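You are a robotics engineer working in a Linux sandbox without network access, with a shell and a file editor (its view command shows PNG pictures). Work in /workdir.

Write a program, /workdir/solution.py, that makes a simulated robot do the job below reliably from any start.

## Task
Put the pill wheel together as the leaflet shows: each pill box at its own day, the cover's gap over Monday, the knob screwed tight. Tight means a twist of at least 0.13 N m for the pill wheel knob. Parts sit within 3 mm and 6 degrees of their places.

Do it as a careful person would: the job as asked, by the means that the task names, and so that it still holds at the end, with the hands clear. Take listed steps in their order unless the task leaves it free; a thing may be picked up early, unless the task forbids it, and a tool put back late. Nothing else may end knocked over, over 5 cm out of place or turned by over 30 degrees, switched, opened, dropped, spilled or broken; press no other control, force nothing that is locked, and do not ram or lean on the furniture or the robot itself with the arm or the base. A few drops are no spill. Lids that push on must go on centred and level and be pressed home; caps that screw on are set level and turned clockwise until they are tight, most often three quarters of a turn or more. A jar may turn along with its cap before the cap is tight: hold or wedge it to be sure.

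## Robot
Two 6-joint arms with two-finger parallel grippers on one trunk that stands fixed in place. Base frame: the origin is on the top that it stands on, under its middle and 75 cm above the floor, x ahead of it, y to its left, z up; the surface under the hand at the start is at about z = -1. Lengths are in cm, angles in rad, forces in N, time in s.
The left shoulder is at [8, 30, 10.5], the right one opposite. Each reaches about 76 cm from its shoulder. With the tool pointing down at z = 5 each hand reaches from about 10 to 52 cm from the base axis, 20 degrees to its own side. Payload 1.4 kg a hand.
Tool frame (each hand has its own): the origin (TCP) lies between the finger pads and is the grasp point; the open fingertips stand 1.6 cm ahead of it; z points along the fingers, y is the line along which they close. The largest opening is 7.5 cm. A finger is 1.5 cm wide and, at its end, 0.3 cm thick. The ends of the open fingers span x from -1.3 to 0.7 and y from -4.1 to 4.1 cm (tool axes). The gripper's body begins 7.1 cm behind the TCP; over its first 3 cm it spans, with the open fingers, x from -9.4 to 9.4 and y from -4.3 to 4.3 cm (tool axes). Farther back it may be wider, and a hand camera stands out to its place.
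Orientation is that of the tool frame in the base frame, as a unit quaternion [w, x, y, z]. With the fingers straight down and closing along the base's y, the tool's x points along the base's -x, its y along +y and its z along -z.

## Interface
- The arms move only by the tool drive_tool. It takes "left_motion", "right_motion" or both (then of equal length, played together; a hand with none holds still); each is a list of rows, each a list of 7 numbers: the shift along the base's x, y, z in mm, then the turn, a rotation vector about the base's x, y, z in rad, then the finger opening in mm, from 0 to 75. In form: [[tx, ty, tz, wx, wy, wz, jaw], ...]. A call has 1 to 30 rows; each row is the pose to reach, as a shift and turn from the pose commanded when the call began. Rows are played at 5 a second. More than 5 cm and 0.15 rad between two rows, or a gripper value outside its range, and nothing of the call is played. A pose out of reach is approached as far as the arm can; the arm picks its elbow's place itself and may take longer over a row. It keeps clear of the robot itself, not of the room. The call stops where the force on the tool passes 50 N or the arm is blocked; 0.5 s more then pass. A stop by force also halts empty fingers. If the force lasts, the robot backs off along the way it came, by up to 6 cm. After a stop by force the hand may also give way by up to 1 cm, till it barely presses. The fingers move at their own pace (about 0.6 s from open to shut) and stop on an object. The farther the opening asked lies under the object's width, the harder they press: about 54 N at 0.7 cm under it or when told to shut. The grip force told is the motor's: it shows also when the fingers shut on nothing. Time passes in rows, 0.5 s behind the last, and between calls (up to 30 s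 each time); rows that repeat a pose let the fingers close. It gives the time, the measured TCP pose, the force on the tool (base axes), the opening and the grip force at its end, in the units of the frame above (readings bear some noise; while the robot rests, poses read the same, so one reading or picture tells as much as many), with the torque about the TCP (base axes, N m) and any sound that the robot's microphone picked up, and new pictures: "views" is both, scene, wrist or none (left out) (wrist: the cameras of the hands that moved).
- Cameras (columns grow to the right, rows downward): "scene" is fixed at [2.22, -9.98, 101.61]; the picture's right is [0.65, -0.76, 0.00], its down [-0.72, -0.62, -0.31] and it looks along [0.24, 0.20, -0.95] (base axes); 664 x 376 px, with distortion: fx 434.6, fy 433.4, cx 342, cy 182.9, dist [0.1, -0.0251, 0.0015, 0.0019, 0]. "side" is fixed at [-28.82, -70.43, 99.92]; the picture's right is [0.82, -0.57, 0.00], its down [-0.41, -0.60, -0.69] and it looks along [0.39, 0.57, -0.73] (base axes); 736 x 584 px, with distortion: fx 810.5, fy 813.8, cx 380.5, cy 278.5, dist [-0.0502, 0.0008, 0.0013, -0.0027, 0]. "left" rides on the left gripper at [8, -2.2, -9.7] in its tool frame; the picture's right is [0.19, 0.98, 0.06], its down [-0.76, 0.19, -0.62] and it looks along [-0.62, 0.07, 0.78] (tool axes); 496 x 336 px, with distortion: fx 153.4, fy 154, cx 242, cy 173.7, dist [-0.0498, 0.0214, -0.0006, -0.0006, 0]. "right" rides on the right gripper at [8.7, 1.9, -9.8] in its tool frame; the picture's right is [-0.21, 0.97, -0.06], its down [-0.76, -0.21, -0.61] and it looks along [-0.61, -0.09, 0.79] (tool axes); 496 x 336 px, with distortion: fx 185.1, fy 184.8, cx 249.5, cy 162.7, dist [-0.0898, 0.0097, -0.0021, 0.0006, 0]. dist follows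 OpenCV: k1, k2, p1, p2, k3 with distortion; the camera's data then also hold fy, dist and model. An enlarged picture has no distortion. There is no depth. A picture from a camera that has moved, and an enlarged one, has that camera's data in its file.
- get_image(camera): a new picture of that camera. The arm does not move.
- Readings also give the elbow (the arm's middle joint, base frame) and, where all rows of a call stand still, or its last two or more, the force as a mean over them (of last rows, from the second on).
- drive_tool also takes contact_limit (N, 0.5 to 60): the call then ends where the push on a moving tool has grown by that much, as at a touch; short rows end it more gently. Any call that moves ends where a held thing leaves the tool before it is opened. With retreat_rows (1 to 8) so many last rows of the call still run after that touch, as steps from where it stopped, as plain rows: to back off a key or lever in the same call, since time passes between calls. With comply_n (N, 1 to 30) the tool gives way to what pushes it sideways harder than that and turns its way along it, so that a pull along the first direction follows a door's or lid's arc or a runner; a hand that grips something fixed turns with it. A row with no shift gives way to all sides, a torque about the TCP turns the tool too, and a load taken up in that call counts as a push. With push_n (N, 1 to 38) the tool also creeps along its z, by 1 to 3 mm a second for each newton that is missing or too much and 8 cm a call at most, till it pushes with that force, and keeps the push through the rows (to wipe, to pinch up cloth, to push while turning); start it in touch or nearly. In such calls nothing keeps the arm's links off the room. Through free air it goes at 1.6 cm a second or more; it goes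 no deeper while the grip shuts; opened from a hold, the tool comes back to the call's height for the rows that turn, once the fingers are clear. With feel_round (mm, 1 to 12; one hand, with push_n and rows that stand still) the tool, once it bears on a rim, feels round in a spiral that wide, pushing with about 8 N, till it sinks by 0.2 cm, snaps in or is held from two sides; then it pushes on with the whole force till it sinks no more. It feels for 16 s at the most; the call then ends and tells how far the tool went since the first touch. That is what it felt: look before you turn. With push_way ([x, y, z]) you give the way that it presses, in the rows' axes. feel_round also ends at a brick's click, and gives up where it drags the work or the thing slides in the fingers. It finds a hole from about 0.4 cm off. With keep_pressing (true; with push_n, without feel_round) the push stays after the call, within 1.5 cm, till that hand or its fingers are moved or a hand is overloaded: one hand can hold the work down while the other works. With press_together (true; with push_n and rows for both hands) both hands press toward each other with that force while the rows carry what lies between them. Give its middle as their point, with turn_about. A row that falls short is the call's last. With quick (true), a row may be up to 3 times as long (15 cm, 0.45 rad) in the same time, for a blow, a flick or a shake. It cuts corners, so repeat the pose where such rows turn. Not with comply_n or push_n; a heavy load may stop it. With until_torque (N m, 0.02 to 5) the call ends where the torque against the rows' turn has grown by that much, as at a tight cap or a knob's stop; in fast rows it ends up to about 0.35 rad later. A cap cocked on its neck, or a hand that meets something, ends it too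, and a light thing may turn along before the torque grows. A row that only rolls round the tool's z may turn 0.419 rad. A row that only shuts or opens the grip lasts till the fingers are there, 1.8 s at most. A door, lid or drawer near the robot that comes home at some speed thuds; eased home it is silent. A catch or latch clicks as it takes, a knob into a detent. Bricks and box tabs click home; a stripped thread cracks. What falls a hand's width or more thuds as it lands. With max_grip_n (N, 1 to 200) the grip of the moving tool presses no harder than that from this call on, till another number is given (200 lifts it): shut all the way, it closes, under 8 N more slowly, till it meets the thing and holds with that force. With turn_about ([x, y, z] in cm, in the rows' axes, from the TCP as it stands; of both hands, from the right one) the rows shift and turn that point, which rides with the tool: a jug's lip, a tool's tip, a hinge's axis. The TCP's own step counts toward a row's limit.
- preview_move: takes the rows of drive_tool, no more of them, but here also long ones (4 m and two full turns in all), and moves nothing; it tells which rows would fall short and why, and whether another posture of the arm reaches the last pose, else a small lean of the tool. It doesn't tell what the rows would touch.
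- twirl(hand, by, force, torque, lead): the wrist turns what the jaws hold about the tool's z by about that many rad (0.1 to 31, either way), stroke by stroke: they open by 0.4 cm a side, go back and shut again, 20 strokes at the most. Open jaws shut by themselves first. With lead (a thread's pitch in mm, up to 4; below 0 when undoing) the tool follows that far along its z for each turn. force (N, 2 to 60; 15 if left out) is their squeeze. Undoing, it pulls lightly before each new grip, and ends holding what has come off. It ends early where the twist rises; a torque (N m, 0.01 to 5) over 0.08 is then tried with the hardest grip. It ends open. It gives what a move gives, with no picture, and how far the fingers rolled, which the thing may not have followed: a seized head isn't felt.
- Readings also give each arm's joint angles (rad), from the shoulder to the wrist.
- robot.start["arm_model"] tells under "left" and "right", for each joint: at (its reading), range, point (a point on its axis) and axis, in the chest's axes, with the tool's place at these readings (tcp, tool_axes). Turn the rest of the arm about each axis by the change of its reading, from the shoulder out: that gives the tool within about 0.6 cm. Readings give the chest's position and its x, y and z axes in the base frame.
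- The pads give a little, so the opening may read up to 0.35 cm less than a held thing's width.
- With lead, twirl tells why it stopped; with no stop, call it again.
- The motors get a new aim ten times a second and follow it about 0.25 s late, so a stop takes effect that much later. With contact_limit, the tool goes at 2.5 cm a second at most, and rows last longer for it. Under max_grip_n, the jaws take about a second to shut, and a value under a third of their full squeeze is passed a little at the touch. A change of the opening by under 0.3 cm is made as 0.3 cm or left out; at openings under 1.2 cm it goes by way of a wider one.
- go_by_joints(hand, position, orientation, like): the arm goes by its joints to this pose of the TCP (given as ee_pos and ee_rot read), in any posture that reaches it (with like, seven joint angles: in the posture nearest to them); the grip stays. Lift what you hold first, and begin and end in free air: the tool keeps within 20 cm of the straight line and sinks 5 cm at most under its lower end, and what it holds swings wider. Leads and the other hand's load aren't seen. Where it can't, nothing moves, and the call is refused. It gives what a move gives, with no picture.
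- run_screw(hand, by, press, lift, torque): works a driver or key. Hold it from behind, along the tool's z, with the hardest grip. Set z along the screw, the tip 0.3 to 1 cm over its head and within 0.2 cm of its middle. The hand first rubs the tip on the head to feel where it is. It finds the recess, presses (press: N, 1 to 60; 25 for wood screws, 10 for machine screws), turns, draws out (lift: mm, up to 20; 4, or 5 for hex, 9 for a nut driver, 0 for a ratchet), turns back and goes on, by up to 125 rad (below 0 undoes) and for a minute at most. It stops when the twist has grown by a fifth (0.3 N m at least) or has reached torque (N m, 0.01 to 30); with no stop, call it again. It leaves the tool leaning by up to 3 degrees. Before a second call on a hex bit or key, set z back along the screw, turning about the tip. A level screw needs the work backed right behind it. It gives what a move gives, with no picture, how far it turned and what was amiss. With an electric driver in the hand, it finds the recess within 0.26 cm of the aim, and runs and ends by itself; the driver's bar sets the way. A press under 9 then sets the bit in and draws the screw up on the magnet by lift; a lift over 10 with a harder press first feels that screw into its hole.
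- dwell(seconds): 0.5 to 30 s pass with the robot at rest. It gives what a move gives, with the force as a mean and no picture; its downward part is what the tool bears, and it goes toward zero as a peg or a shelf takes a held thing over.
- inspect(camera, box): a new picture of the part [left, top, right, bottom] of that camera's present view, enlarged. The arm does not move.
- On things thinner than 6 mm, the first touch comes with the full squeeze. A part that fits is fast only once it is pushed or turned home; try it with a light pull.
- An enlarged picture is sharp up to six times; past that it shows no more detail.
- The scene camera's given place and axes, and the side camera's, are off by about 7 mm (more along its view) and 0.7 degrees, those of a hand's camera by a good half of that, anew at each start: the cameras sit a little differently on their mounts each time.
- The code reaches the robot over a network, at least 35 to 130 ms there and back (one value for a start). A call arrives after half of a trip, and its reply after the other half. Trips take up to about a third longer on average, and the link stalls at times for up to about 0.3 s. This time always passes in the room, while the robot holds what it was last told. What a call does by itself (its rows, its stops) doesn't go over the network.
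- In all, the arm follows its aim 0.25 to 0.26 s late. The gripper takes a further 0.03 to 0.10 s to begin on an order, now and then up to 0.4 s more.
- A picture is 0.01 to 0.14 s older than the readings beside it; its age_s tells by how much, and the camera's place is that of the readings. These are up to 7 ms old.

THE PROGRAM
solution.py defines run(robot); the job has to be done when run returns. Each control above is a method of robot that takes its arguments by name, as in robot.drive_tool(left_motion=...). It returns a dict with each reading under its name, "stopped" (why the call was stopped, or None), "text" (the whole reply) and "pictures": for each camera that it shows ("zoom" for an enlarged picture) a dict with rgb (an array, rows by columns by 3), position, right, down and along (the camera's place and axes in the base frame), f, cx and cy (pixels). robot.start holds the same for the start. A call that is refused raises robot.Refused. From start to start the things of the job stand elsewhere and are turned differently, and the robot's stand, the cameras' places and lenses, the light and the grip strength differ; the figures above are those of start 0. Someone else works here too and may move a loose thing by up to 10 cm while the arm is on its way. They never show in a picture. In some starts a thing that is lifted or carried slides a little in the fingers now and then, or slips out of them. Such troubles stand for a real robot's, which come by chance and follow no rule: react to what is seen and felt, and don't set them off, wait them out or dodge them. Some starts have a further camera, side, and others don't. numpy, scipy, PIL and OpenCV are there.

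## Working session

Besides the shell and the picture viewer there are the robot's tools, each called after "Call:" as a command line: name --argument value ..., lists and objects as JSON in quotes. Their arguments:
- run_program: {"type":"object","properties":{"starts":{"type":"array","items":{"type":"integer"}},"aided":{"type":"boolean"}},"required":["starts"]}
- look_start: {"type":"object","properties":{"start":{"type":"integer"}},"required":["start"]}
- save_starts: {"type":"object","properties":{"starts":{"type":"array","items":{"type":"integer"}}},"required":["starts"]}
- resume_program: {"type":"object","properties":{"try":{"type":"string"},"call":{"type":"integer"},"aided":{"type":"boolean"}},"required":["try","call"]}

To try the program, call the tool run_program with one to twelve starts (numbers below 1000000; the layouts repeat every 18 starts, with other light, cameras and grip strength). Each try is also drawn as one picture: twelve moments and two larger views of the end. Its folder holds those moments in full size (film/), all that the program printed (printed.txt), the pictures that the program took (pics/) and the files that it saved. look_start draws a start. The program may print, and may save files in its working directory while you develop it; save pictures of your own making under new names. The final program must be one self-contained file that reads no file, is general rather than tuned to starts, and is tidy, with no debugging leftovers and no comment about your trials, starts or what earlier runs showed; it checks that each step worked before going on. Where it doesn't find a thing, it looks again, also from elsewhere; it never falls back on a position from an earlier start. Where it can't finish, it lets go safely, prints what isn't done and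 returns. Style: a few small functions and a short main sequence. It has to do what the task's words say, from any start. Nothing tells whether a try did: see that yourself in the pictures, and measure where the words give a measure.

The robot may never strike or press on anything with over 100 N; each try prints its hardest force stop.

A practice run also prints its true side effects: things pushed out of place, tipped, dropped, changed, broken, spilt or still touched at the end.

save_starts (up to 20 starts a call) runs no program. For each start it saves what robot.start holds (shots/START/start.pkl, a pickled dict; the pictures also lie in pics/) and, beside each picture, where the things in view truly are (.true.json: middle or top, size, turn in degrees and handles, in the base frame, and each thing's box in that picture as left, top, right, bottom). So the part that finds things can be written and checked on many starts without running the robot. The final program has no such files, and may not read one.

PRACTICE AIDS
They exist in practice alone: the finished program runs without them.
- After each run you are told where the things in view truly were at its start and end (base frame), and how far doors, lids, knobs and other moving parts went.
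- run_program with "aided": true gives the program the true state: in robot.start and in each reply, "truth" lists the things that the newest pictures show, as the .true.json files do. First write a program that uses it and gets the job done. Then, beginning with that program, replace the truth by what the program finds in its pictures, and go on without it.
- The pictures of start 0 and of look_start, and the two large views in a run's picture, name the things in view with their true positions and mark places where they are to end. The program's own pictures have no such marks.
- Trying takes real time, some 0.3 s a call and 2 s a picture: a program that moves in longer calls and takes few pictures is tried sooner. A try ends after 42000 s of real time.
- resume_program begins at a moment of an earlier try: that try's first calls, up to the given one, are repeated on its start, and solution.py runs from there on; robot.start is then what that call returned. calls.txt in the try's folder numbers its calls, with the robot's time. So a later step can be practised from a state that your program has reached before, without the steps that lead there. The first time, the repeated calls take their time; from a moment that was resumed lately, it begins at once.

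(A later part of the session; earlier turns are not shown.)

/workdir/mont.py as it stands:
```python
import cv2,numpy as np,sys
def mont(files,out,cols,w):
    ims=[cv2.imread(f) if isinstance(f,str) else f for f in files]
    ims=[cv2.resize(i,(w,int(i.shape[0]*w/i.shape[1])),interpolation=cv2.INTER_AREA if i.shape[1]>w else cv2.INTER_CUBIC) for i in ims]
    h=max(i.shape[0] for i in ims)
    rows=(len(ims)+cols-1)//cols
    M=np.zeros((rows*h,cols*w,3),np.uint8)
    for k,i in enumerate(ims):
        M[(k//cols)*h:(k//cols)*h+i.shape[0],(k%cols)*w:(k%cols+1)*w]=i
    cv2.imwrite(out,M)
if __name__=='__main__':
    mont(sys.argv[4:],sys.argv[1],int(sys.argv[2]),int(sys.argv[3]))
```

View /workdir/v/a.jpg

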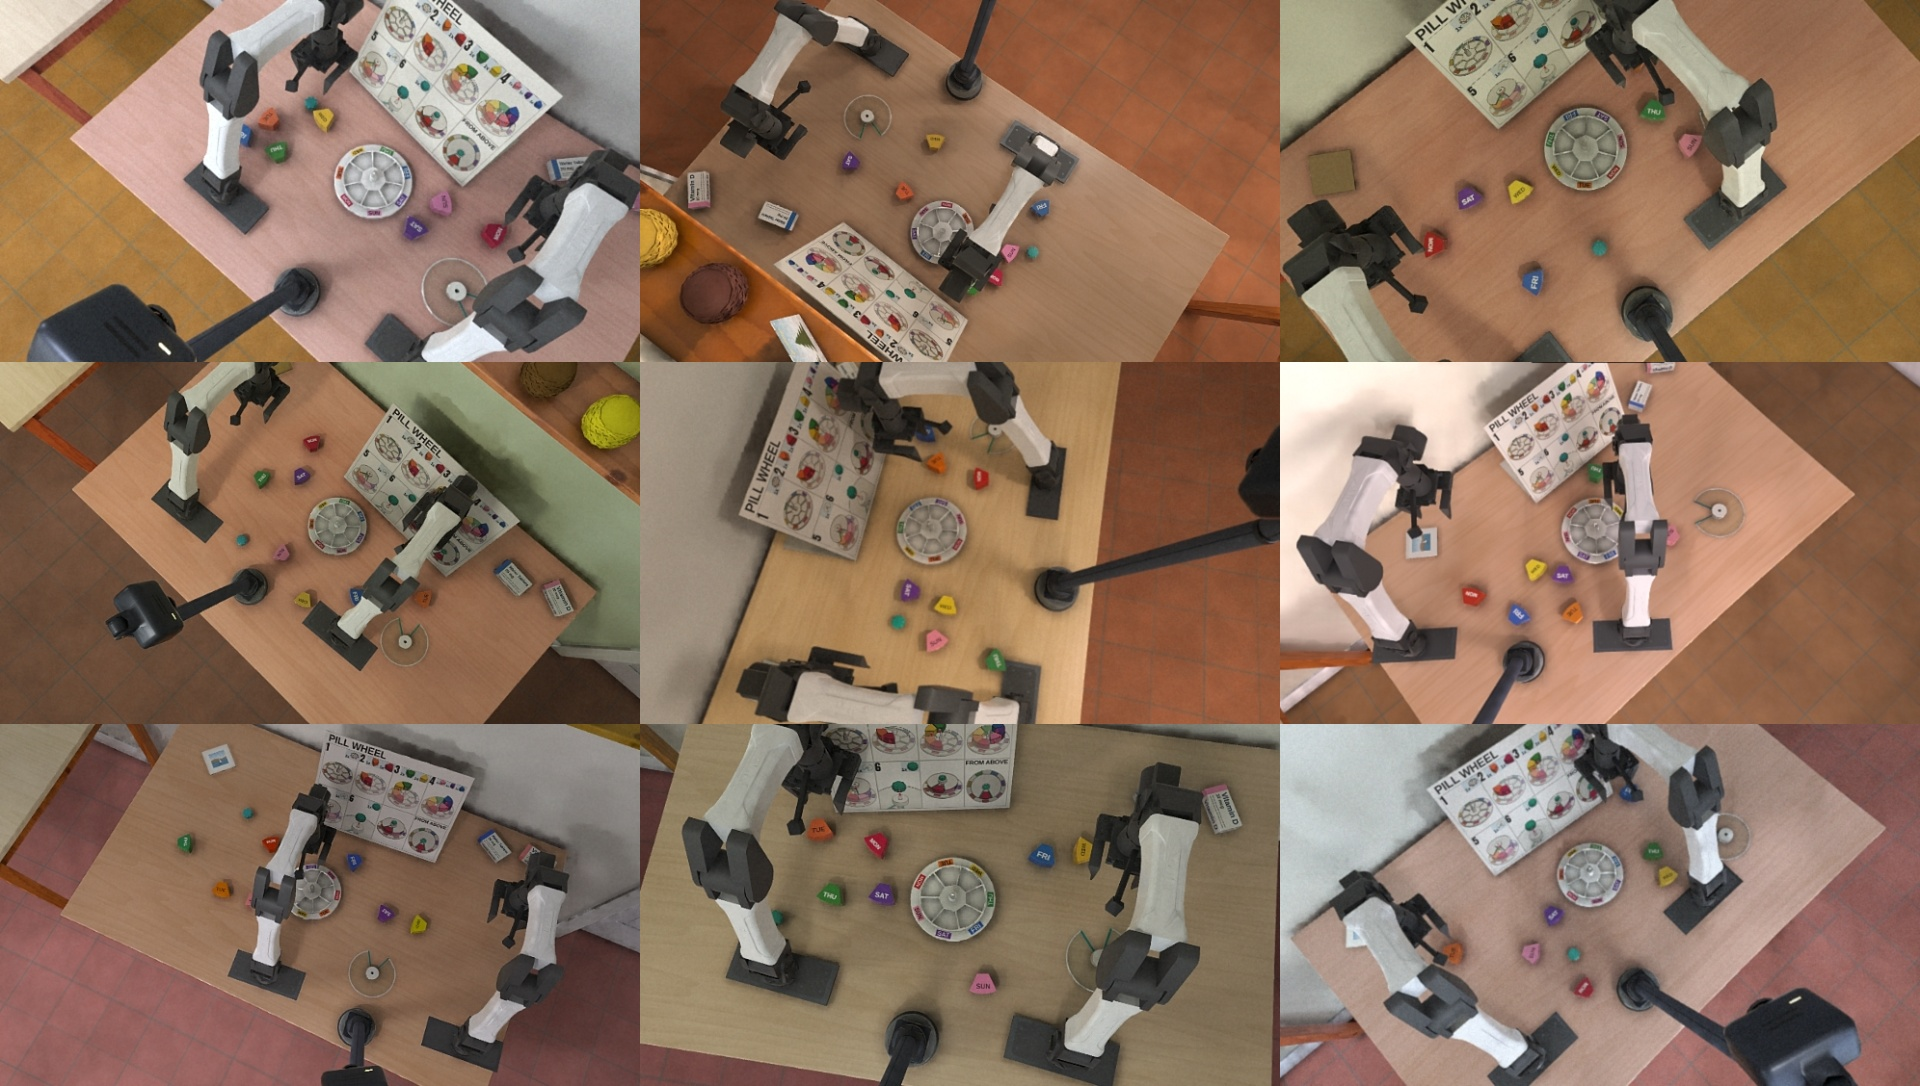

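View /workdir/v/b.jpg

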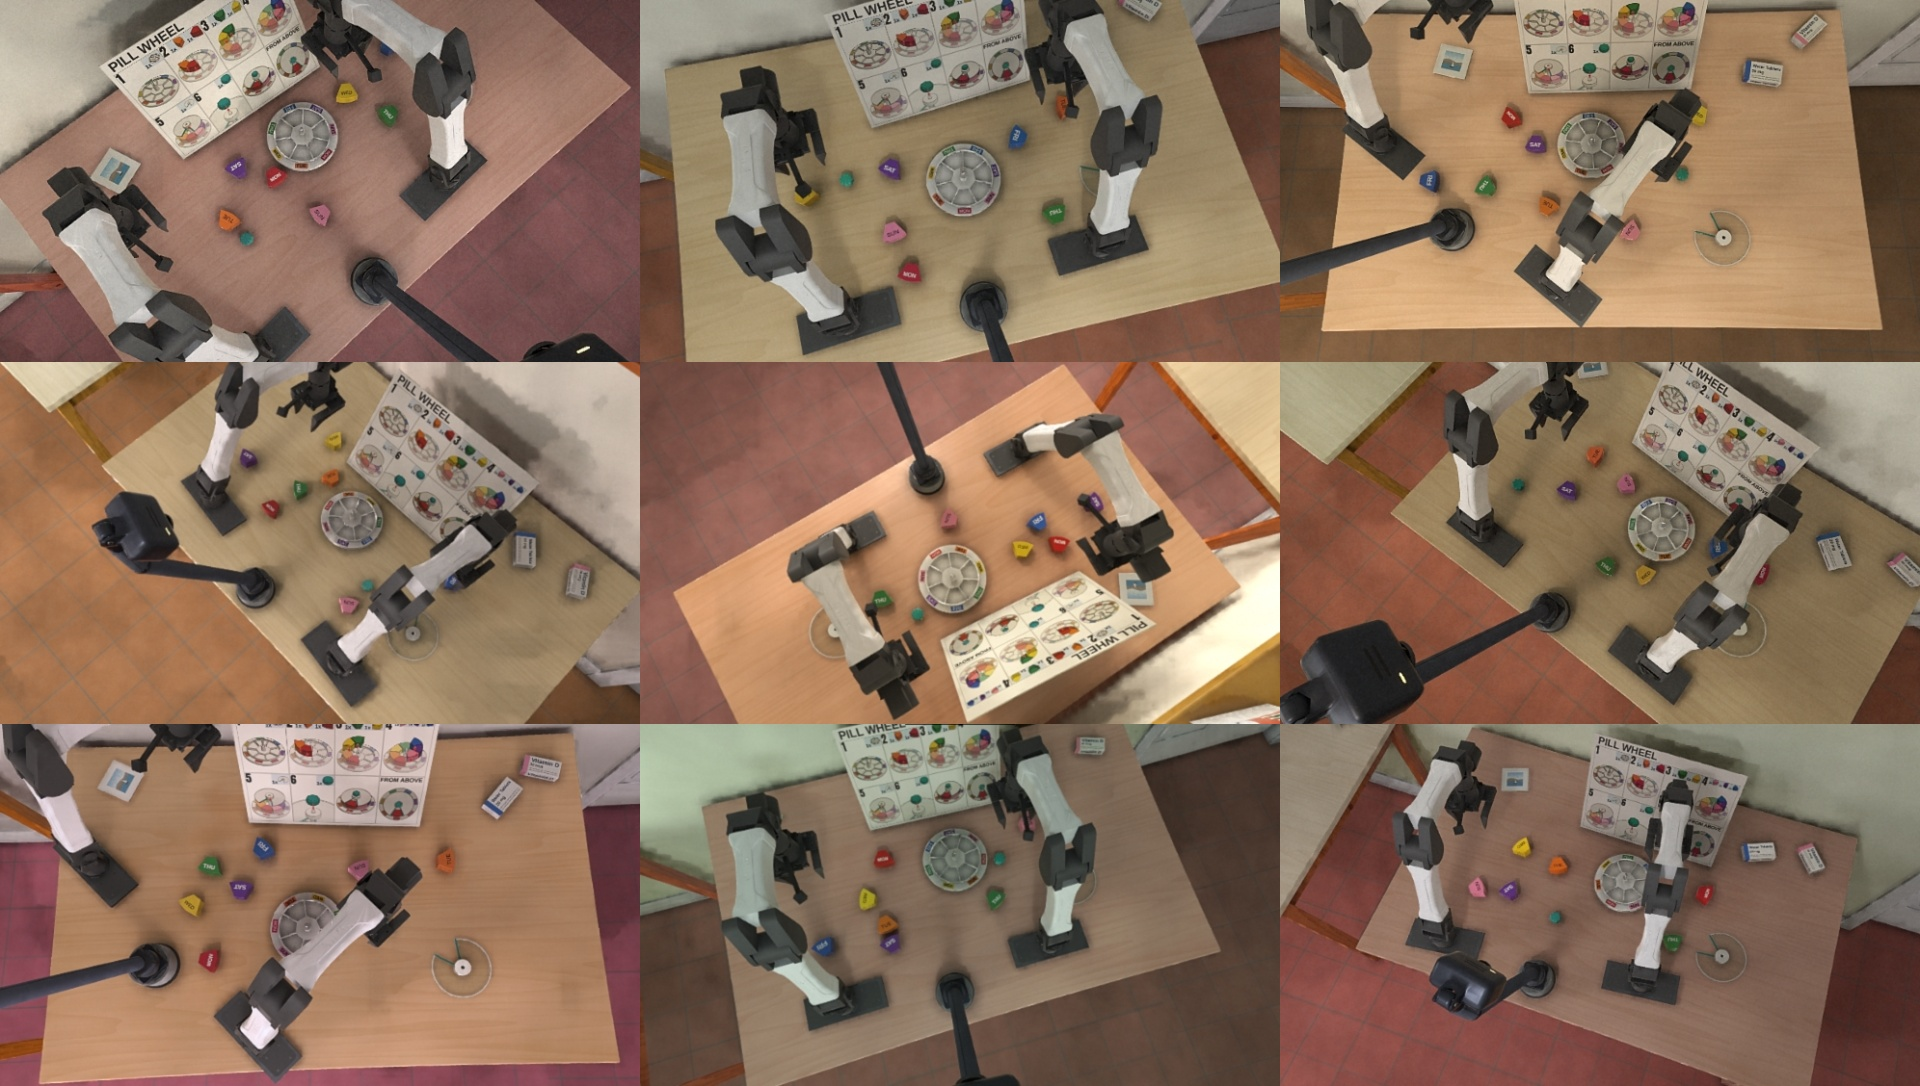

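```bash
cd /workdir; cat > lst.py <<'E'
import json,glob,pickle,os
for s in sorted(map(int,os.listdir('shots'))):
    d=pickle.load(open(f'shots/{s}/start.pkl','rb'))
    th={}
    for f in glob.glob(f'shots/{s}/pics/*.true.json'):
        for t in json.load(open(f))['things']: th[t['name']]=t
    o=f"{s} {'S' if 'side' in d['pictures'] else '-'} "
    for k,t in th.items():
        if 'pill' in k:
            n=k[:2] if 'box' in k else k.split()[-1][:4]
            o+=f"{n}({t['centre'][0]:.0f},{t['centre'][1]:.0f}"+(f",y{t['yaw']:.0f}" if n in('leaf',) else '')+(f",s{t['size'][0]},z{t['foot_top_z'][0]}" if n=='base' else '')+(f",T{t['tilt']}" if t['tilt'] else '')+") "
    print(o, [round(x) for x in d['left_ee_pos']],[round(x) for x in d['right_ee_pos']])
E
python3 lst.py
cat > solution.py <<'E'
def run(robot):
    for box in ([430,10,700,290],[440,10,580,150],[520,60,700,220],[430,90,600,260],[370,220,510,330],[470,375,590,485],[250,155,420,245]):
        r=robot.inspect(camera='side',box=box)
        print(r['text'], {k:(v if k!='rgb' else v.shape) for k,v in r['pictures']['zoom'].items()})
    for box in ([350,0,600,200],[335,140,440,240],[425,260,520,350],[420,110,520,200],[360,30,480,150]):
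        r=robot.inspect(camera='scene',box=box)
        print({k:(v if k!='rgb' else v.shape) for k,v in r['pictures']['zoom'].items()})
    for box in ([180,70,290,160],[0,0,160,120]):
        r=robot.inspect(camera='left',box=box)
        print({k:(v if k!='rgb' else v.shape) for k,v in r['pictures']['zoom'].items()})
E
```

```text
0 S base(33,4,s19.6,z-1.0) mo(41,-26) tu(28,35) we(38,24) th(22,27) fr(20,37) sa(29,-12) su(39,-13) cove(24,-27) knob(39,30) leaf(60,6,y-100)  [40, 29, 12] [40, -29, 13]
1 S base(41,19,s17.8,z-1.0) mo(43,38) tu(38,4) we(20,3) th(49,34) fr(20,39) sa(39,-14) su(36,38) cove(24,-18) knob(32,43) leaf(66,16,y-94)  [40, 29, 12] [40, -29, 12]
2 S base(36,-12,s18.2,z-0.5) mo(40,26) tu(44,-34) we(38,5) th(33,-29) fr(21,15) sa(44,14) su(22,-30) cove(22,-43) knob(17,-1) leaf(62,-21,y-88)  [40, 29, 12] [40, -29, 12]
3 S  [40, 29, 13] [40, -29, 13]
4 S base(34,-10,s18.5,z-0.5) mo(24,-27) tu(36,-30) we(27,9) th(13,20) fr(42,-39) sa(36,7) su(28,17) cove(22,-44) knob(38,15) leaf(62,-21,y-91)  [40, 29, 13] [40, -29, 11]
5 S base(37,-21,s20.3,z-0.1) mo(18,15) tu(12,-14) we(26,-3) th(55,-21) fr(12,2) sa(24,-11) su(34,-42) cove(42,-58) knob(48,-32) leaf(66,-12,y-50)  [39, 22, 13] [40, -29, 12]
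6 S base(34,26,s18.0,z-0.1) mo(45,43) tu(26,52) we(35,-9) th(36,69) fr(48,16) sa(34,2) su(26,41) cove(16,0) knob(53,54) leaf(67,13,y-91)  [40, 29, 12] [40, -29, 12]
7 S base(30,-0,s18.3,z-0.9) mo(38,19) tu(37,32) we(48,-25) th(24,25) fr(45,-17) sa(27,14) su(14,-11) cove(26,-34) knob(16,35) leaf(57,14,y-73)  [40, 29, 12] [40, -29, 12]
8 S base(31,-12,s17.9,z-0.2) mo(9,10) tu(39,29) we(16,-26) th(24,-28) fr(41,-36) sa(29,3) su(25,14) cove(14,-47) knob(18,6) leaf(56,-14,y-95)  [40, 29, 11] [40, -29, 12]
9 S base(38,-12,s17.8,z-0.5) mo(34,0) tu(34,16) we(38,-28) th(26,-31) fr(40,-45) sa(42,5) su(20,-2) cove(21,-47) knob(28,15) leaf(60,-9,y-97)  [40, 29, 12] [40, -29, 12]
10 S base(30,-4,s18.1,z-0.7) mo(12,14) tu(41,-34) we(36,34) th(15,-22) fr(36,-20) sa(37,12) su(22,16) cove(22,-39) knob(38,23) leaf(60,-6,y-88)  [40, 29, 12] [40, -29, 12]
11 S base(40,-14,s18.0,z0.0) mo(32,7) tu(19,-16) we(64,-31) th(14,0) fr(6,13) sa(30,-3) su(28,-36) cove(41,-56) knob(48,-38) leaf(62,-2,y-50)  [40, 29, 12] [40, -29, 12]
12 S base(34,-0,s18.0,z-0.9) mo(18,17) tu(38,14) we(46,23) th(28,16) fr(45,-32) sa(22,34) su(17,-20) cove(26,-36) knob(25,-18) leaf(58,-5,y-83)  [40, 29, 12] [40, -29, 12]
13 S base(31,-8,s19.5,z-0.9) mo(37,24) tu(47,-33) we(34,14) th(26,-28) fr(29,22) sa(32,39) su(16,-0) cove(28,-43) knob(35,-22) leaf(56,2,y-93)  [40, 29, 12] [40, -29, 13]
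14 S base(38,-10,s19.5,z-0.9) mo(44,-40) tu(44,19) we(24,-15) th(20,-5) fr(43,-27) sa(31,19) su(43,6) cove(28,-44) knob(23,32) leaf(64,-9,y-93)  [40, 29, 12] [40, -29, 12]
15 S base(32,-20,s18.8,z-0.8) mo(10,-8) tu(70,-32) we(16,5) th(26,9) fr(39,3) sa(27,-1) su(52,-18) cove(53,-54) knob(47,-34) leaf(64,2,y-46)  [40, 29, 12] [40, -29, 12]
16 S base(38,-11,s19.6,z-1.0) mo(44,10) tu(24,14) we(33,17) th(22,-19) fr(22,32) sa(18,14) su(43,-35) cove(22,-43) knob(34,-24) leaf(63,-10,y-92)  [40, 29, 12] [40, -29, 12]
17 S base(35,-19,s19.2,z-0.6) mo(37,-44) tu(36,3) we(40,15) th(19,-37) fr(32,-33) sa(24,15) su(23,25) cove(18,-52) knob(19,-1) leaf(59,-24,y-97)  [40, 29, 12] [40, -29, 12]
18 S base(33,4,s19.6,z-1.0) mo(41,-26) tu(28,35) we(38,24) th(22,27) fr(20,37) sa(29,-12) su(39,-13) cove(24,-27) knob(39,30) leaf(60,6,y-100)  [40, 29, 12] [40, -29, 12]
19 S base(41,19,s17.8,z-1.0) mo(43,38) tu(38,4) we(20,3) th(49,34) fr(20,39) sa(39,-14) su(36,38) cove(24,-18) knob(32,43) leaf(66,16,y-94)  [40, 29, 12] [40, -29, 12]
```

Call:
run_program --starts '[0]'

```text
start 0: the program ran to its end; ended at 2 s after 14 calls; force stops 0; side effects: none; picture: runs/002_start0/film.png
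truly, at the start (base frame, cm): pill wheel base middle [32.7, 3.6, 3.3], turned -101.0 degrees; monday pill box middle [40.6, -26.4, 0.8], turned -79.0 degrees; tuesday pill box middle [27.9, 34.9, 0.8], turned 93.0 degrees; wednesday pill box middle [37.7, 24.2, 0.8], turned 167.0 degrees; thursday pill box middle [22.4, 27.0, 0.8], turned 61.0 degrees; friday pill box middle [20.3, 37.4, 0.8], turned -176.0 degrees; saturday pill box middle [29.1, -11.7, 0.8], turned 0.0 degrees; sunday pill box middle [38.6, -12.8, 0.8], turned -42.0 degrees; pill wheel cover middle [24.2, -27.3, -0.1], turned -92.0 degrees; pill wheel knob middle [39.1, 30.3, 0.2], turned -140.0 degrees; medicine box middle [66.5, -31.3, 0.3], turned -44.0 degrees; pill wheel leaflet middle [59.9, 5.7, 13.0], turned -100.0 degrees; coaster middle [66.0, 55.0, -0.7], turned -84.0 degrees; medicine box middle [71.1, -49.6, 0.2], turned -59.0 degrees
truly, at the end (base frame, cm): pill wheel base middle [32.7, 3.6, 3.3], turned -101.0 degrees; monday pill box middle [40.6, -26.4, 0.8], turned -79.0 degrees; tuesday pill box middle [27.9, 34.9, 0.8], turned 93.0 degrees; wednesday pill box middle [37.7, 24.2, 0.8], turned 167.0 degrees; thursday pill box middle [22.4, 27.0, 0.8], turned 61.0 degrees; friday pill box middle [20.3, 37.4, 0.8], turned -176.0 degrees; saturday pill box middle [29.1, -11.7, 0.8], turned 0.0 degrees; sunday pill box middle [38.6, -12.8, 0.8], turned -42.0 degrees; pill wheel cover middle [24.2, -27.3, -0.1], turned -92.0 degrees; pill wheel knob middle [39.1, 30.3, 0.2], turned -140.0 degrees; medicine box middle [66.5, -31.3, 0.3], turned -44.0 degrees; pill wheel leaflet middle [59.9, 5.7, 13.0], turned -100.0 degrees; coaster middle [66.0, 55.0, -0.7], turned -84.0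 degrees; medicine box middle [71.1, -49.6, 0.2], turned -59.0 degrees
y([ 0.39  ,  0.5653, -0.7269]), 'f': 4249.7, 'cx': 54.9, 'cy': 309.6, 'age_s': 0.047, 'rgb': (582, 736, 3)}
5.26 times; it has an f, cx and cy of its own {'position': array([-28.82, -70.43,  99.92]), 'right': array([ 0.8231, -0.5678,  0.    ]), 'down': array([-0.4128, -0.5983, -0.6867]), 'along': array([ 0.39  ,  0.5653, -0.7269]), 'f': 4259.5, 'cx': -423.1, 'cy': -505.8, 'age_s': 0.041, 'rgb': (582, 736, 3)}
4.32 times; it has an f, cx and cy of its own {'position': array([-28.82, -70.43,  99.92]), 'right': array([ 0.8231, -0.5678,  0.    ]), 'down': array([-0.4128, -0.5983, -0.6867]), 'along': array([ 0.39  ,  0.5653, -0.7269]), 'f': 3503.5, 'cx': 564.7, 'cy': 629.6, 'age_s': 0.025, 'rgb': (582, 736, 3)}
{'position': array([  2.22,  -9.98, 101.61]), 'right': array([ 0.6528, -0.7576,  0.    ]), 'down': array([-0.7194, -0.6199, -0.3135]), 'along': array([ 0.2375,  0.2047, -0.9496]), 'f': 827.4, 'cx': 87.0, 'cy': 344.0, 'age_s': 0.042, 'rgb': (377, 664, 3)}
{'position': array([  2.22,  -9.98, 101.61]), 'right': array([ 0.6528, -0.7576,  0.    ]), 'down': array([-0.7194, -0.6199, -0.3135]), 'along': array([ 0.2375,  0.2047, -0.9496]), 'f': 1634.0, 'cx': 162.1, 'cy': 161.7, 'age_s': 0.049, 'rgb': (377, 664, 3)}
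{'position': array([  2.22,  -9.98, 101.61]), 'right': array([ 0.6528, -0.7576,  0.    ]), 'down': array([-0.7194, -0.6199, -0.3135]), 'along': array([ 0.2375,  0.2047, -0.9496]), 'f': 1845.2, 'cx': -210.7, 'cy': -321.2, 'age_s': 0.03, 'rgb': (377, 664, 3)}
{'position': array([  2.22,  -9.98, 101.61]), 'right': array([ 0.6528, -0.7576,  0.    ]), 'down': array([-0.7194, -0.6199, -0.3135]), 'along': array([ 0.2375,  0.2047, -0.9496]), 'f': 1825.2, 'cx': -198.0, 'cy': 305.1, 'age_s': 0.034, 'rgb': (377, 664, 3)}
{'position': array([  2.22,  -9.98, 101.61]), 'right': array([ 0.6528, -0.7576,  0.    ]), 'down': array([-0.7194, -0.6199, -0.3135]), 'along': array([ 0.2375,  0.2047, -0.9496]), 'f': 1375.7, 'cx': 88.1, 'cy': 480.1, 'age_s': 0.051, 'rgb': (377, 664, 3)}
{'position': array([31.96, 27.33, 21.62]), 'right': array([-0.1954,  0.978 , -0.0739]), 'down': array([0.7623, 0.1988, 0.6159]), 'along': array([ 0.617 ,  0.064 , -0.7844]), 'f': 552.1, 'cx': 273.5, 'cy': 379.8, 'age_s': 0.046, 'rgb': (331, 496, 3)}
{'position': array([31.96, 27.33, 21.62]), 'right': array([-0.1954,  0.978 , -0.0739]), 'down': array([0.7623, 0.1988, 0.6159]), 'along': array([ 0.617 ,  0.064 , -0.7844]), 'f': 408.3, 'cx': 676.3, 'cy': 470.5, 'age_s': 0.033, 'rgb': (331, 496, 3)}
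```

```bash
cd /workdir; ls runs/002_start0 runs/002_start0/*/ | head -70; python3 mont.py v/a.jpg 2 900 $(ls runs/002_start0/pics/*zoom*.png | head -4);  python3 mont.py v/b.jpg 3 640 $(ls runs/002_start0/pics/*zoom*.png | sed -n '5,7p;9,14p')
```

```text
runs/002_start0:
calls.txt
film
film.png
pics
printed.txt
solution.py

runs/002_start0/film/:
00_0s.png
01_0s.png
02_0s.png
03_0s.png
04_0s.png
05_0s.png
06_2s.png
07_2s.png
08_2s.png
09_2s.png
10_2s.png
11_2s.png

runs/002_start0/pics/:
000_left.json
000_left.png
000_right.json
000_right.png
000_scene.json
000_scene.png
000_side.json
000_side.png
001_zoom.json
001_zoom.png
002_zoom.json
002_zoom.png
003_zoom.json
003_zoom.png
004_zoom.json
004_zoom.png
005_zoom.json
005_zoom.png
006_zoom.json
006_zoom.png
007_zoom.json
007_zoom.png
008_zoom.json
008_zoom.png
009_zoom.json
009_zoom.png
010_zoom.json
010_zoom.png
011_zoom.json
011_zoom.png
012_zoom.json
012_zoom.png
013_zoom.json
013_zoom.png
014_zoom.json
014_zoom.png
```

View /workdir/v/a.jpg

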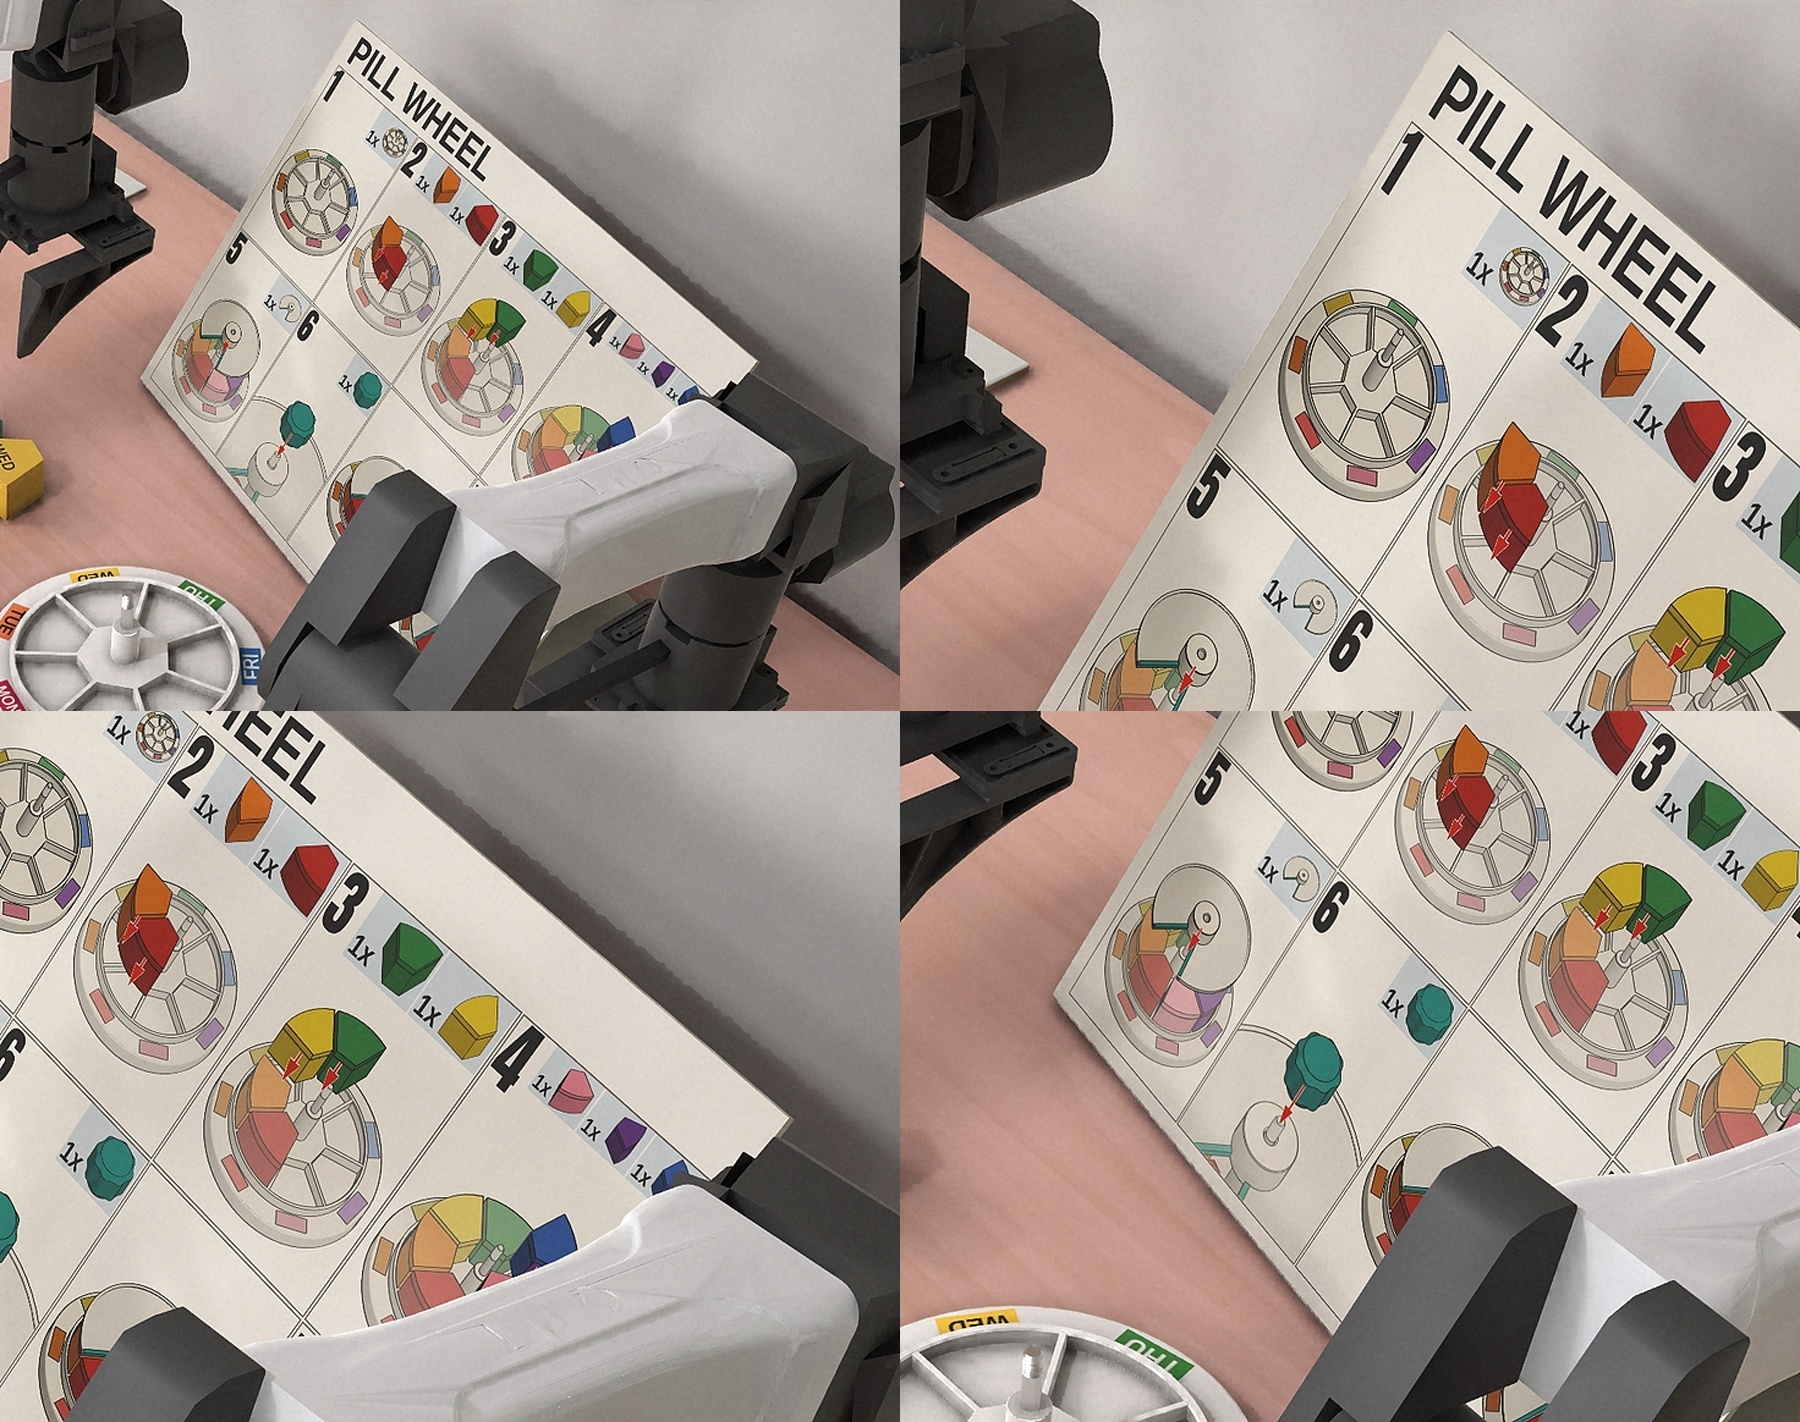

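View /workdir/v/b.jpg

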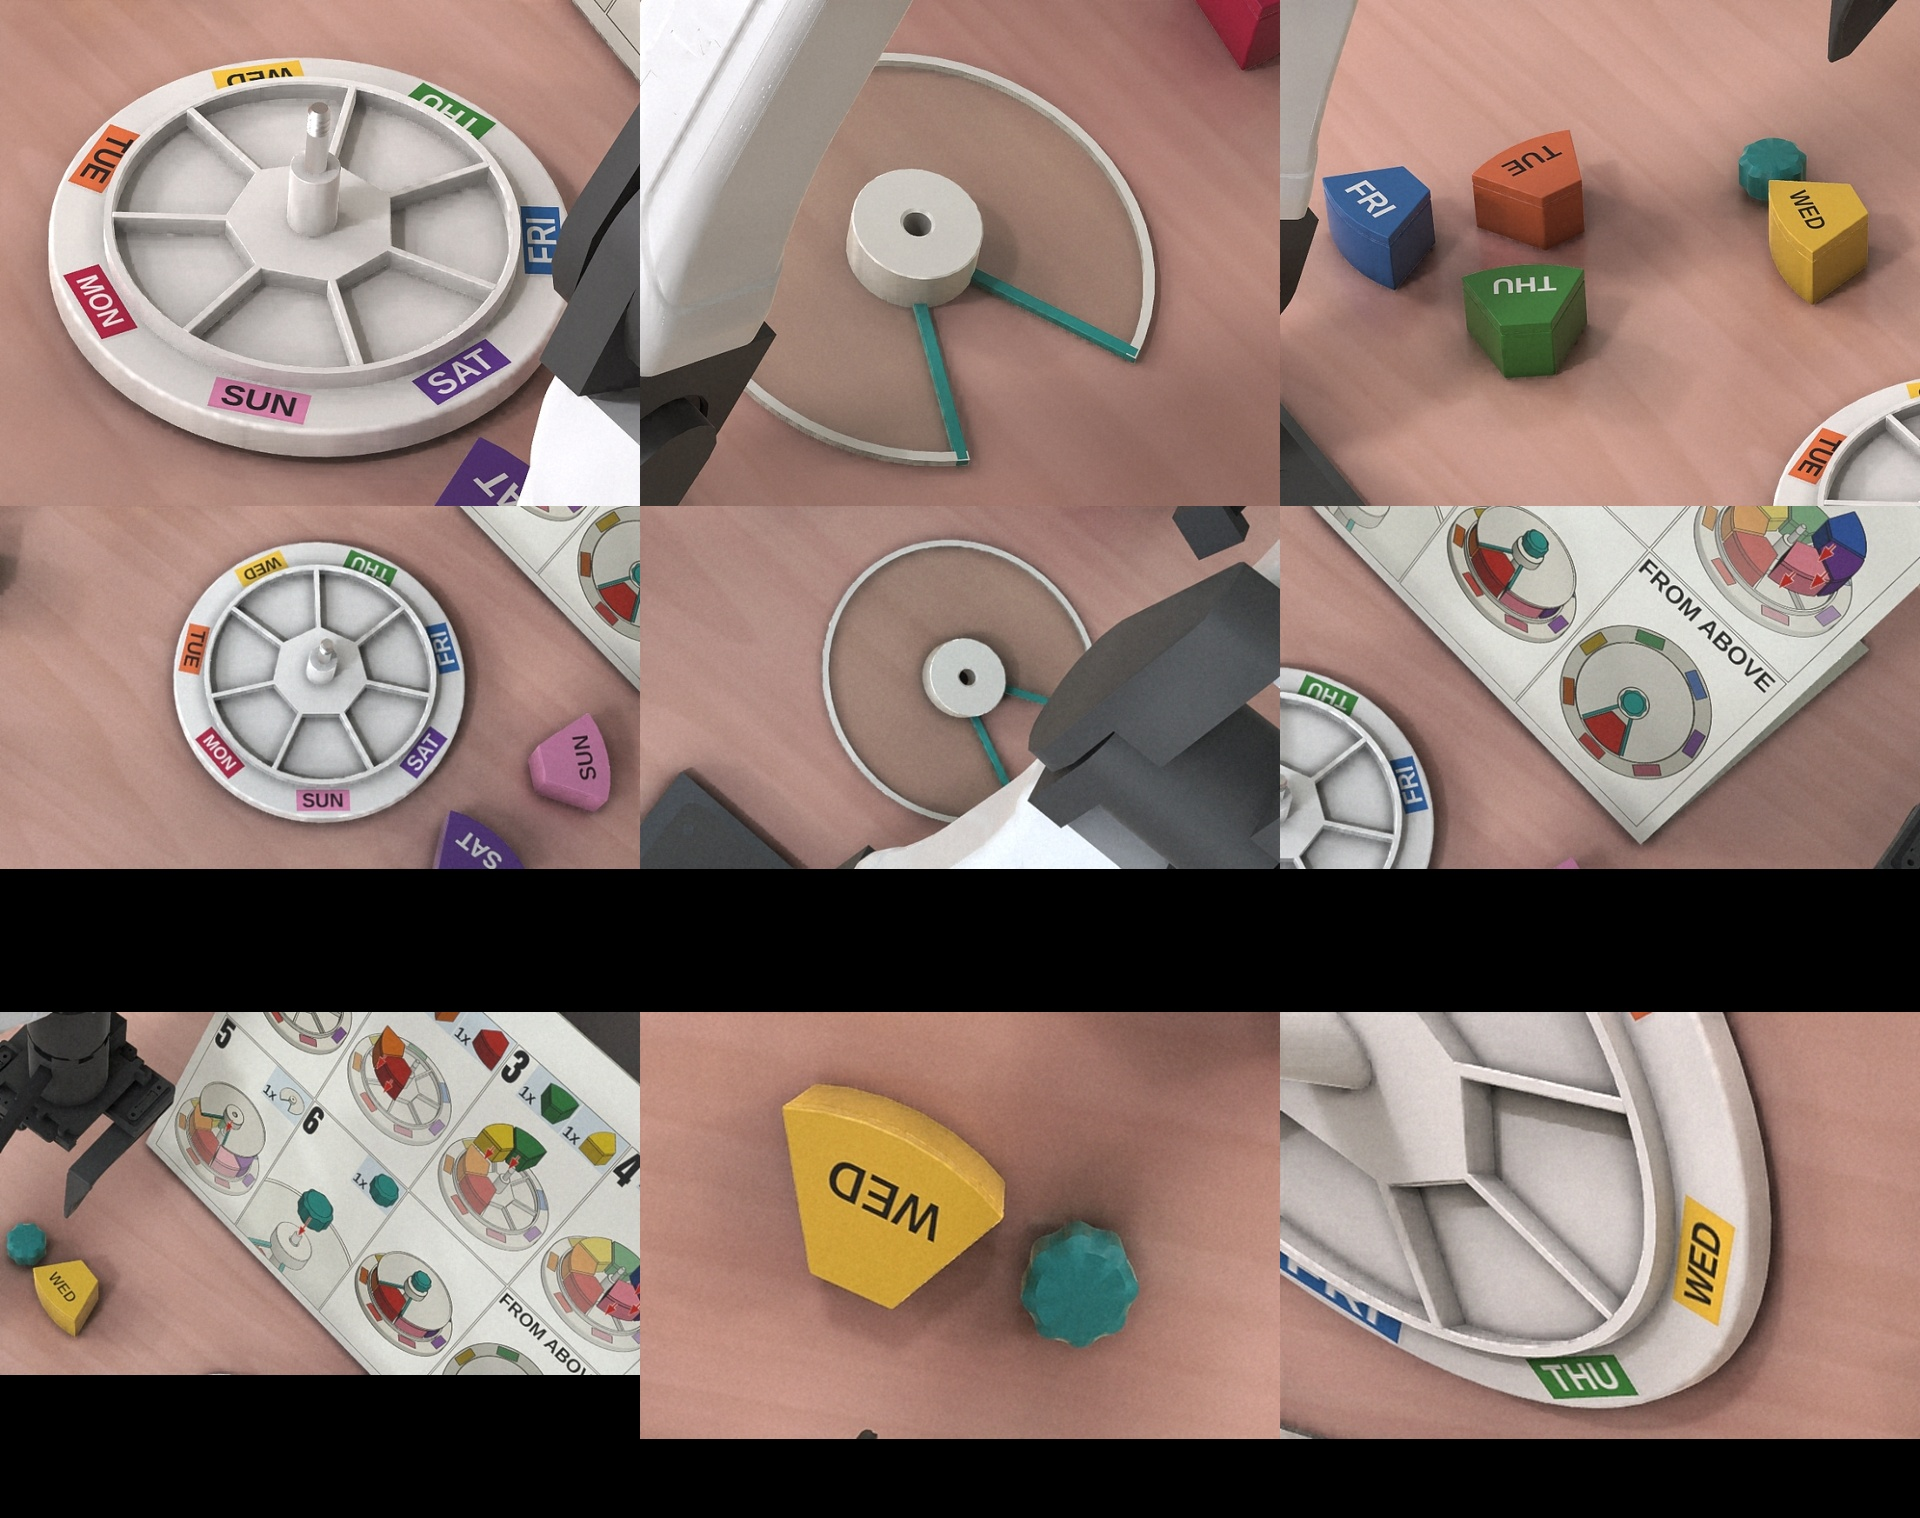

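```bash
cd /workdir; mkdir -p dev; cat > dev/x0.py <<'E'
import numpy as np, pickle, time
from scipy.spatial.transform import Rotation as Rot
LOG=[]
class X:
    def __init__(s,robot):
        s.r=robot; s.last=robot.start; LOG.append(('start',None,robot.start))
    def pose(s,h):
        q=s.last[h+'_ee_rot']
        return np.array(s.last[h+'_ee_pos']),Rot.from_quat([*q[1:],q[0]])
    def drive(s,tag,**k):
        k.setdefault('views','none')
        r=s.r.drive_tool(**k); s.last=r; LOG.append((tag,k,r)); return r
    def rel(s,h,d,w=(0,0,0),jaw=75,tag='rel',hold=0,step=3,**k):
        d=np.array(d,float);w=np.array(w,float)
        n=int(max(1,np.ceil(np.linalg.norm(d)/step),np.ceil(np.linalg.norm(w)/.14)))
        rows=[[*(d*10*i/n),*(w*i/n),jaw] for i in range(1,n+1)]
        rows+=[rows[-1]]*hold
        return s.drive(tag,**{h+'_motion':[[float(x) for x in r] for r in rows]},**k)
    def go(s,h,p,R,jaw=75,tag='go',**k):
        p0,R0=s.pose(h)
        return s.rel(h,np.array(p)-p0,(R*R0.inv()).as_rotvec(),jaw,tag,**k)
    def pic(s,c,tag='pic'):
        r=s.r.get_image(camera=c); LOG.append((tag,c,{**s.last,**r})); return r
    def zoom(s,c,box,tag='zoom'):
        r=s.r.inspect(camera=c,box=[int(b) for b in box]); LOG.append((tag,c,{**s.last,**r})); return r
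    def zoom_at(s,c,p,rad,tag='zoom',pic=None):
        pic=pic or s.r.start['pictures'][c]
        v=np.array(p)-pic['position']; z=v@pic['along']
        u=pic['cx']+pic['f']*(v@pic['right'])/z; w=pic['cy']+pic['f']*(v@pic['down'])/z; r=pic['f']*rad/z
        H,W=pic['rgb'].shape[:2]
        return s.zoom(c,[max(0,u-r),max(0,w-r),min(W,u+r),min(H,w+r)],tag)
    def save(s):
        pickle.dump(LOG,open('log.pkl','wb'))
def down(yaw,tilt=0,tdir=0):
    t=Rot.from_rotvec(np.radians(tilt)*np.array([np.sin(np.radians(tdir)),-np.cos(np.radians(tdir)),0]))
    return t*Rot.from_euler('z',yaw,degrees=True)*Rot.from_quat([0,1,0,0])
E
cat dev/x0.py > solution.py; cat >> solution.py <<'E'
def run(robot):
    x=X(robot)
    t0=time.time()
    # friction
    for ax in range(3):
        for sg in (1,-1):
            o=[]
            for i in range(8):
                p0=x.pose('left')[0]
                x.rel('left',np.eye(3)[ax]*.15*sg,tag='fr')
                o.append(np.round((x.pose('left')[0]-p0)*10,1).tolist())
            print(ax,sg,o)
    print(x.last['text'],time.time()-t0)
    for yaw in (0,55,100):
        x.go('left',[36,24,10],down(yaw))
        x.zoom_at('side',[36,24,17],12,'grip')
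    x.go('left',[36,24,10],down(-35)); x.zoom_at('side',[36,24,17],12,'grip')
    x.go('left',[36,24,10],down(-35),jaw=0,hold=3); x.zoom_at('side',[36,24,17],12,'grip')
    x.pic('left','shut')
    x.go('right',[20,-50,13],down(-55))
    for (px,py,pz,yaw,tilt) in [(30,10,13,-40,0),(30,10,13,20,0),(29,6,13,60,5),(33,9,12,-90,10),(31,7,13,-140,5),(24,12,12,-45,0),(24,12,6,-45,0),(24,2,8,0,0),(36,14,8,-100,0),(34,2,18,-45,30),(36,0,14,-140,35),(34,0,14,50,35),(20,14,16,-45,10)]:
        x.go('left',[px,py,max(pz,13)],down(yaw,tilt+10,-45))
        for k in range(2):
            r=x.go('left',[px,py,pz],down(yaw,tilt,-45))
            print(np.round(x.pose('left')[0]-[px,py,pz],2),np.round(np.degrees((x.pose('left')[1]*down(yaw,tilt,-45).inv()).as_rotvec()),1),r['stopped'],r['left_wrist_force'])
        r=x.pic('left','cal')
        x.zoom_at('left',[32.7,3.6,1],11,'calz',r['pictures']['left'])
        if pz<13: x.go('left',[px,py,13],down(yaw,tilt+10,-45))
    print(r.keys(),time.time()-t0)
    x.save()
E
```

```text
(no output)
```

Call:
run_program --starts '[0]' --aided true

```text
start 0: the program ran to its end; ended at 123 s after 130 calls; force stops 0; side effects: none; picture: runs/003_start0/film.png
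truly, at the start (base frame, cm): pill wheel base middle [32.7, 3.6, 3.3], turned -101.0 degrees; monday pill box middle [40.6, -26.4, 0.8], turned -79.0 degrees; tuesday pill box middle [27.9, 34.9, 0.8], turned 93.0 degrees; wednesday pill box middle [37.7, 24.2, 0.8], turned 167.0 degrees; thursday pill box middle [22.4, 27.0, 0.8], turned 61.0 degrees; friday pill box middle [20.3, 37.4, 0.8], turned -176.0 degrees; saturday pill box middle [29.1, -11.7, 0.8], turned 0.0 degrees; sunday pill box middle [38.6, -12.8, 0.8], turned -42.0 degrees; pill wheel cover middle [24.2, -27.3, -0.1], turned -92.0 degrees; pill wheel knob middle [39.1, 30.3, 0.2], turned -140.0 degrees; medicine box middle [66.5, -31.3, 0.3], turned -44.0 degrees; pill wheel leaflet middle [59.9, 5.7, 13.0], turned -100.0 degrees; coaster middle [66.0, 55.0, -0.7], turned -84.0 degrees; medicine box middle [71.1, -49.6, 0.2], turned -59.0 degrees
truly, at the end (base frame, cm): pill wheel base middle [32.7, 3.6, 3.3], turned -101.0 degrees; monday pill box middle [40.6, -26.4, 0.8], turned -79.0 degrees; tuesday pill box middle [27.9, 34.9, 0.8], turned 93.0 degrees; wednesday pill box middle [37.7, 24.2, 0.8], turned 167.0 degrees; thursday pill box middle [22.4, 27.0, 0.8], turned 61.0 degrees; friday pill box middle [20.3, 37.4, 0.8], turned -176.0 degrees; saturday pill box middle [29.1, -11.7, 0.8], turned 0.0 degrees; sunday pill box middle [38.6, -12.8, 0.8], turned -42.0 degrees; pill wheel cover middle [24.2, -27.3, -0.1], turned -92.0 degrees; pill wheel knob middle [39.1, 30.3, 0.2], turned -140.0 degrees; pill wheel leaflet middle [59.9, 5.7, 13.0], turned -100.0 degrees
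, [0.1, 0.0, -0.1], [0.1, -0.3, 0.1], [1.4, 0.2, -0.3], [-0.5, 0.0, -1.7], [0.5, 0.0, -1.0], [-0.8, 0.0, -2.2]]
t: 41.1
left_ee_pos: [39.73, 29.59, 11.32]
left_ee_rot: [-0.013, 0.0, 1.0, -0.005]
left_wrist_force: [6.0, 0.8, 2.3]
left_torque: [0.01, 0.06, -0.03]
left_finger_gap: 7.5
left_grasp_force: 0.0
left_joint angles: [0.005, 0.454, 0.0, 1.316, 1.396, 1.56, 0.007]
left_elbow: [19.61, 29.89, 34.19]
right_ee_pos: [39.73, -29.38, 12.51]
right_ee_rot: [-0.006, 0.0, 1.0, 0.005]
right_wrist_force: [0.2, -0.5, -0.9]
right_torque: [-0.04, 0.0, 0.0]
right_finger_gap: 7.5
right_grasp_force: 0.1
right_joint angles: [0.012, 0.442, 0.0, 1.285, 1.428, 1.56, 0.012]
right_elbow: [19.3, -29.79, 34.4]
left joints allow a turn about the tool's z of: [2.094, -2.094]
chest position: [0.01, 0.0, 10.51]
chest axes: [[1.0, 0.0, 0.0], [0.0, 1.0, 0.0], [0.0, 0.0, 1.0]] 24.382364749908447
[ 0.78 -1.01  0.79] [-4.2 -4.2  0.4] None [-2.8, 3.7, -1.9]
[-0.62  0.26 -0.11] [1.4 1.7 0.8] None [-4.9, 4.3, -4.4]
[ 0.56 -0.43  0.25] [-3.3 -2.8  1.9] None [-3.5, 2.4, -2.2]
[-0.04  0.2   0.  ] [1.  0.9 2.1] None [-4.0, 2.4, -2.6]
[ 0.51 -0.8   0.44] [-3.6 -2.9  1.1] None [-2.5, 2.7, -2.6]
[-0.21  0.09 -0.12] [0.7 0.9 1.7] None [-4.9, 3.2, -2.5]
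[ 0.4  -0.49  0.21] [-2.3 -2.3 -2.5] None [-3.3, 2.5, -2.8]
[-0.35  0.15  0.  ] [ 0.2  0.8 -1.9] None [-5.1, 3.7, -3.5]
[ 0.24 -0.36  0.24] [-2.5 -1.9 -1.7] None [-2.3, 5.1, -3.7]
[-0.34  0.37 -0.03] [ 1.6  0.9 -1.6] None [-2.7, 4.8, -5.0]
[-0.2  -0.28 -0.06] [-2.  -1.3  1.7] None [-3.3, 3.4, -2.3]
[-0.28  0.1   0.19] [0.4 0.3 1.6] None [-4.2, 3.3, -3.7]
[0.04 0.12 0.65] [-1.1 -1.3 -0.3] None [-0.1, -1.0, 1.6]
[ 0.11 -0.01 -0.16] [-0.3 -0.5 -0.3] None [-1.7, 0.6, 1.3]
[-0.14  0.18 -0.16] [ 1.  -0.2  2.1] None [-2.8, 5.8, -2.7]
[ 0.02 -0.03  0.1 ] [ 0.3 -0.3  1.6] None [-2.6, 4.5, -1.7]
[-0.14  0.03  0.87] [-1.7 -0.3 -2.2] None [1.5, -0.6, 1.0]
[-0.14  0.28 -0.08] [ 0.2  0.6 -1.6] None [-1.0, 1.5, 1.4]
[ 0.4  -0.35  0.78] [-3.  -2.9  2.5] None [-4.5, 5.5, -4.9]
[ 0.    0.04 -0.01] [ 0.2 -0.1  1.5] None [-2.6, 4.8, -3.8]
[ 0.48 -0.95  2.17] [-4.4 -5.3 -1.3] None [-3.3, 2.7, 0.2]
[-0.51  0.12 -1.1 ] [ 2.3  1.5 -2. ] None [-4.0, 4.6, -3.0]
[ 1.19  0.31 -1.71] [-53.9  51.4 118.4] None [3.3, -1.6, 0.7]
[ 1.02  0.2  -1.68] [-54.1  51.  118.1] None [3.8, -3.6, 1.6]
[-0.49  0.37 -0.51] [-0.1  0.2  1.5] None [-2.6, 1.0, -3.3]
[-0.32  0.06  0.01] [0.3 1.1 1.4] None [-3.1, 1.0, -3.3]
dict_keys(['stopped', 'text', 'taken', 'truth', 'pictures']) 85.52657556533813
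```

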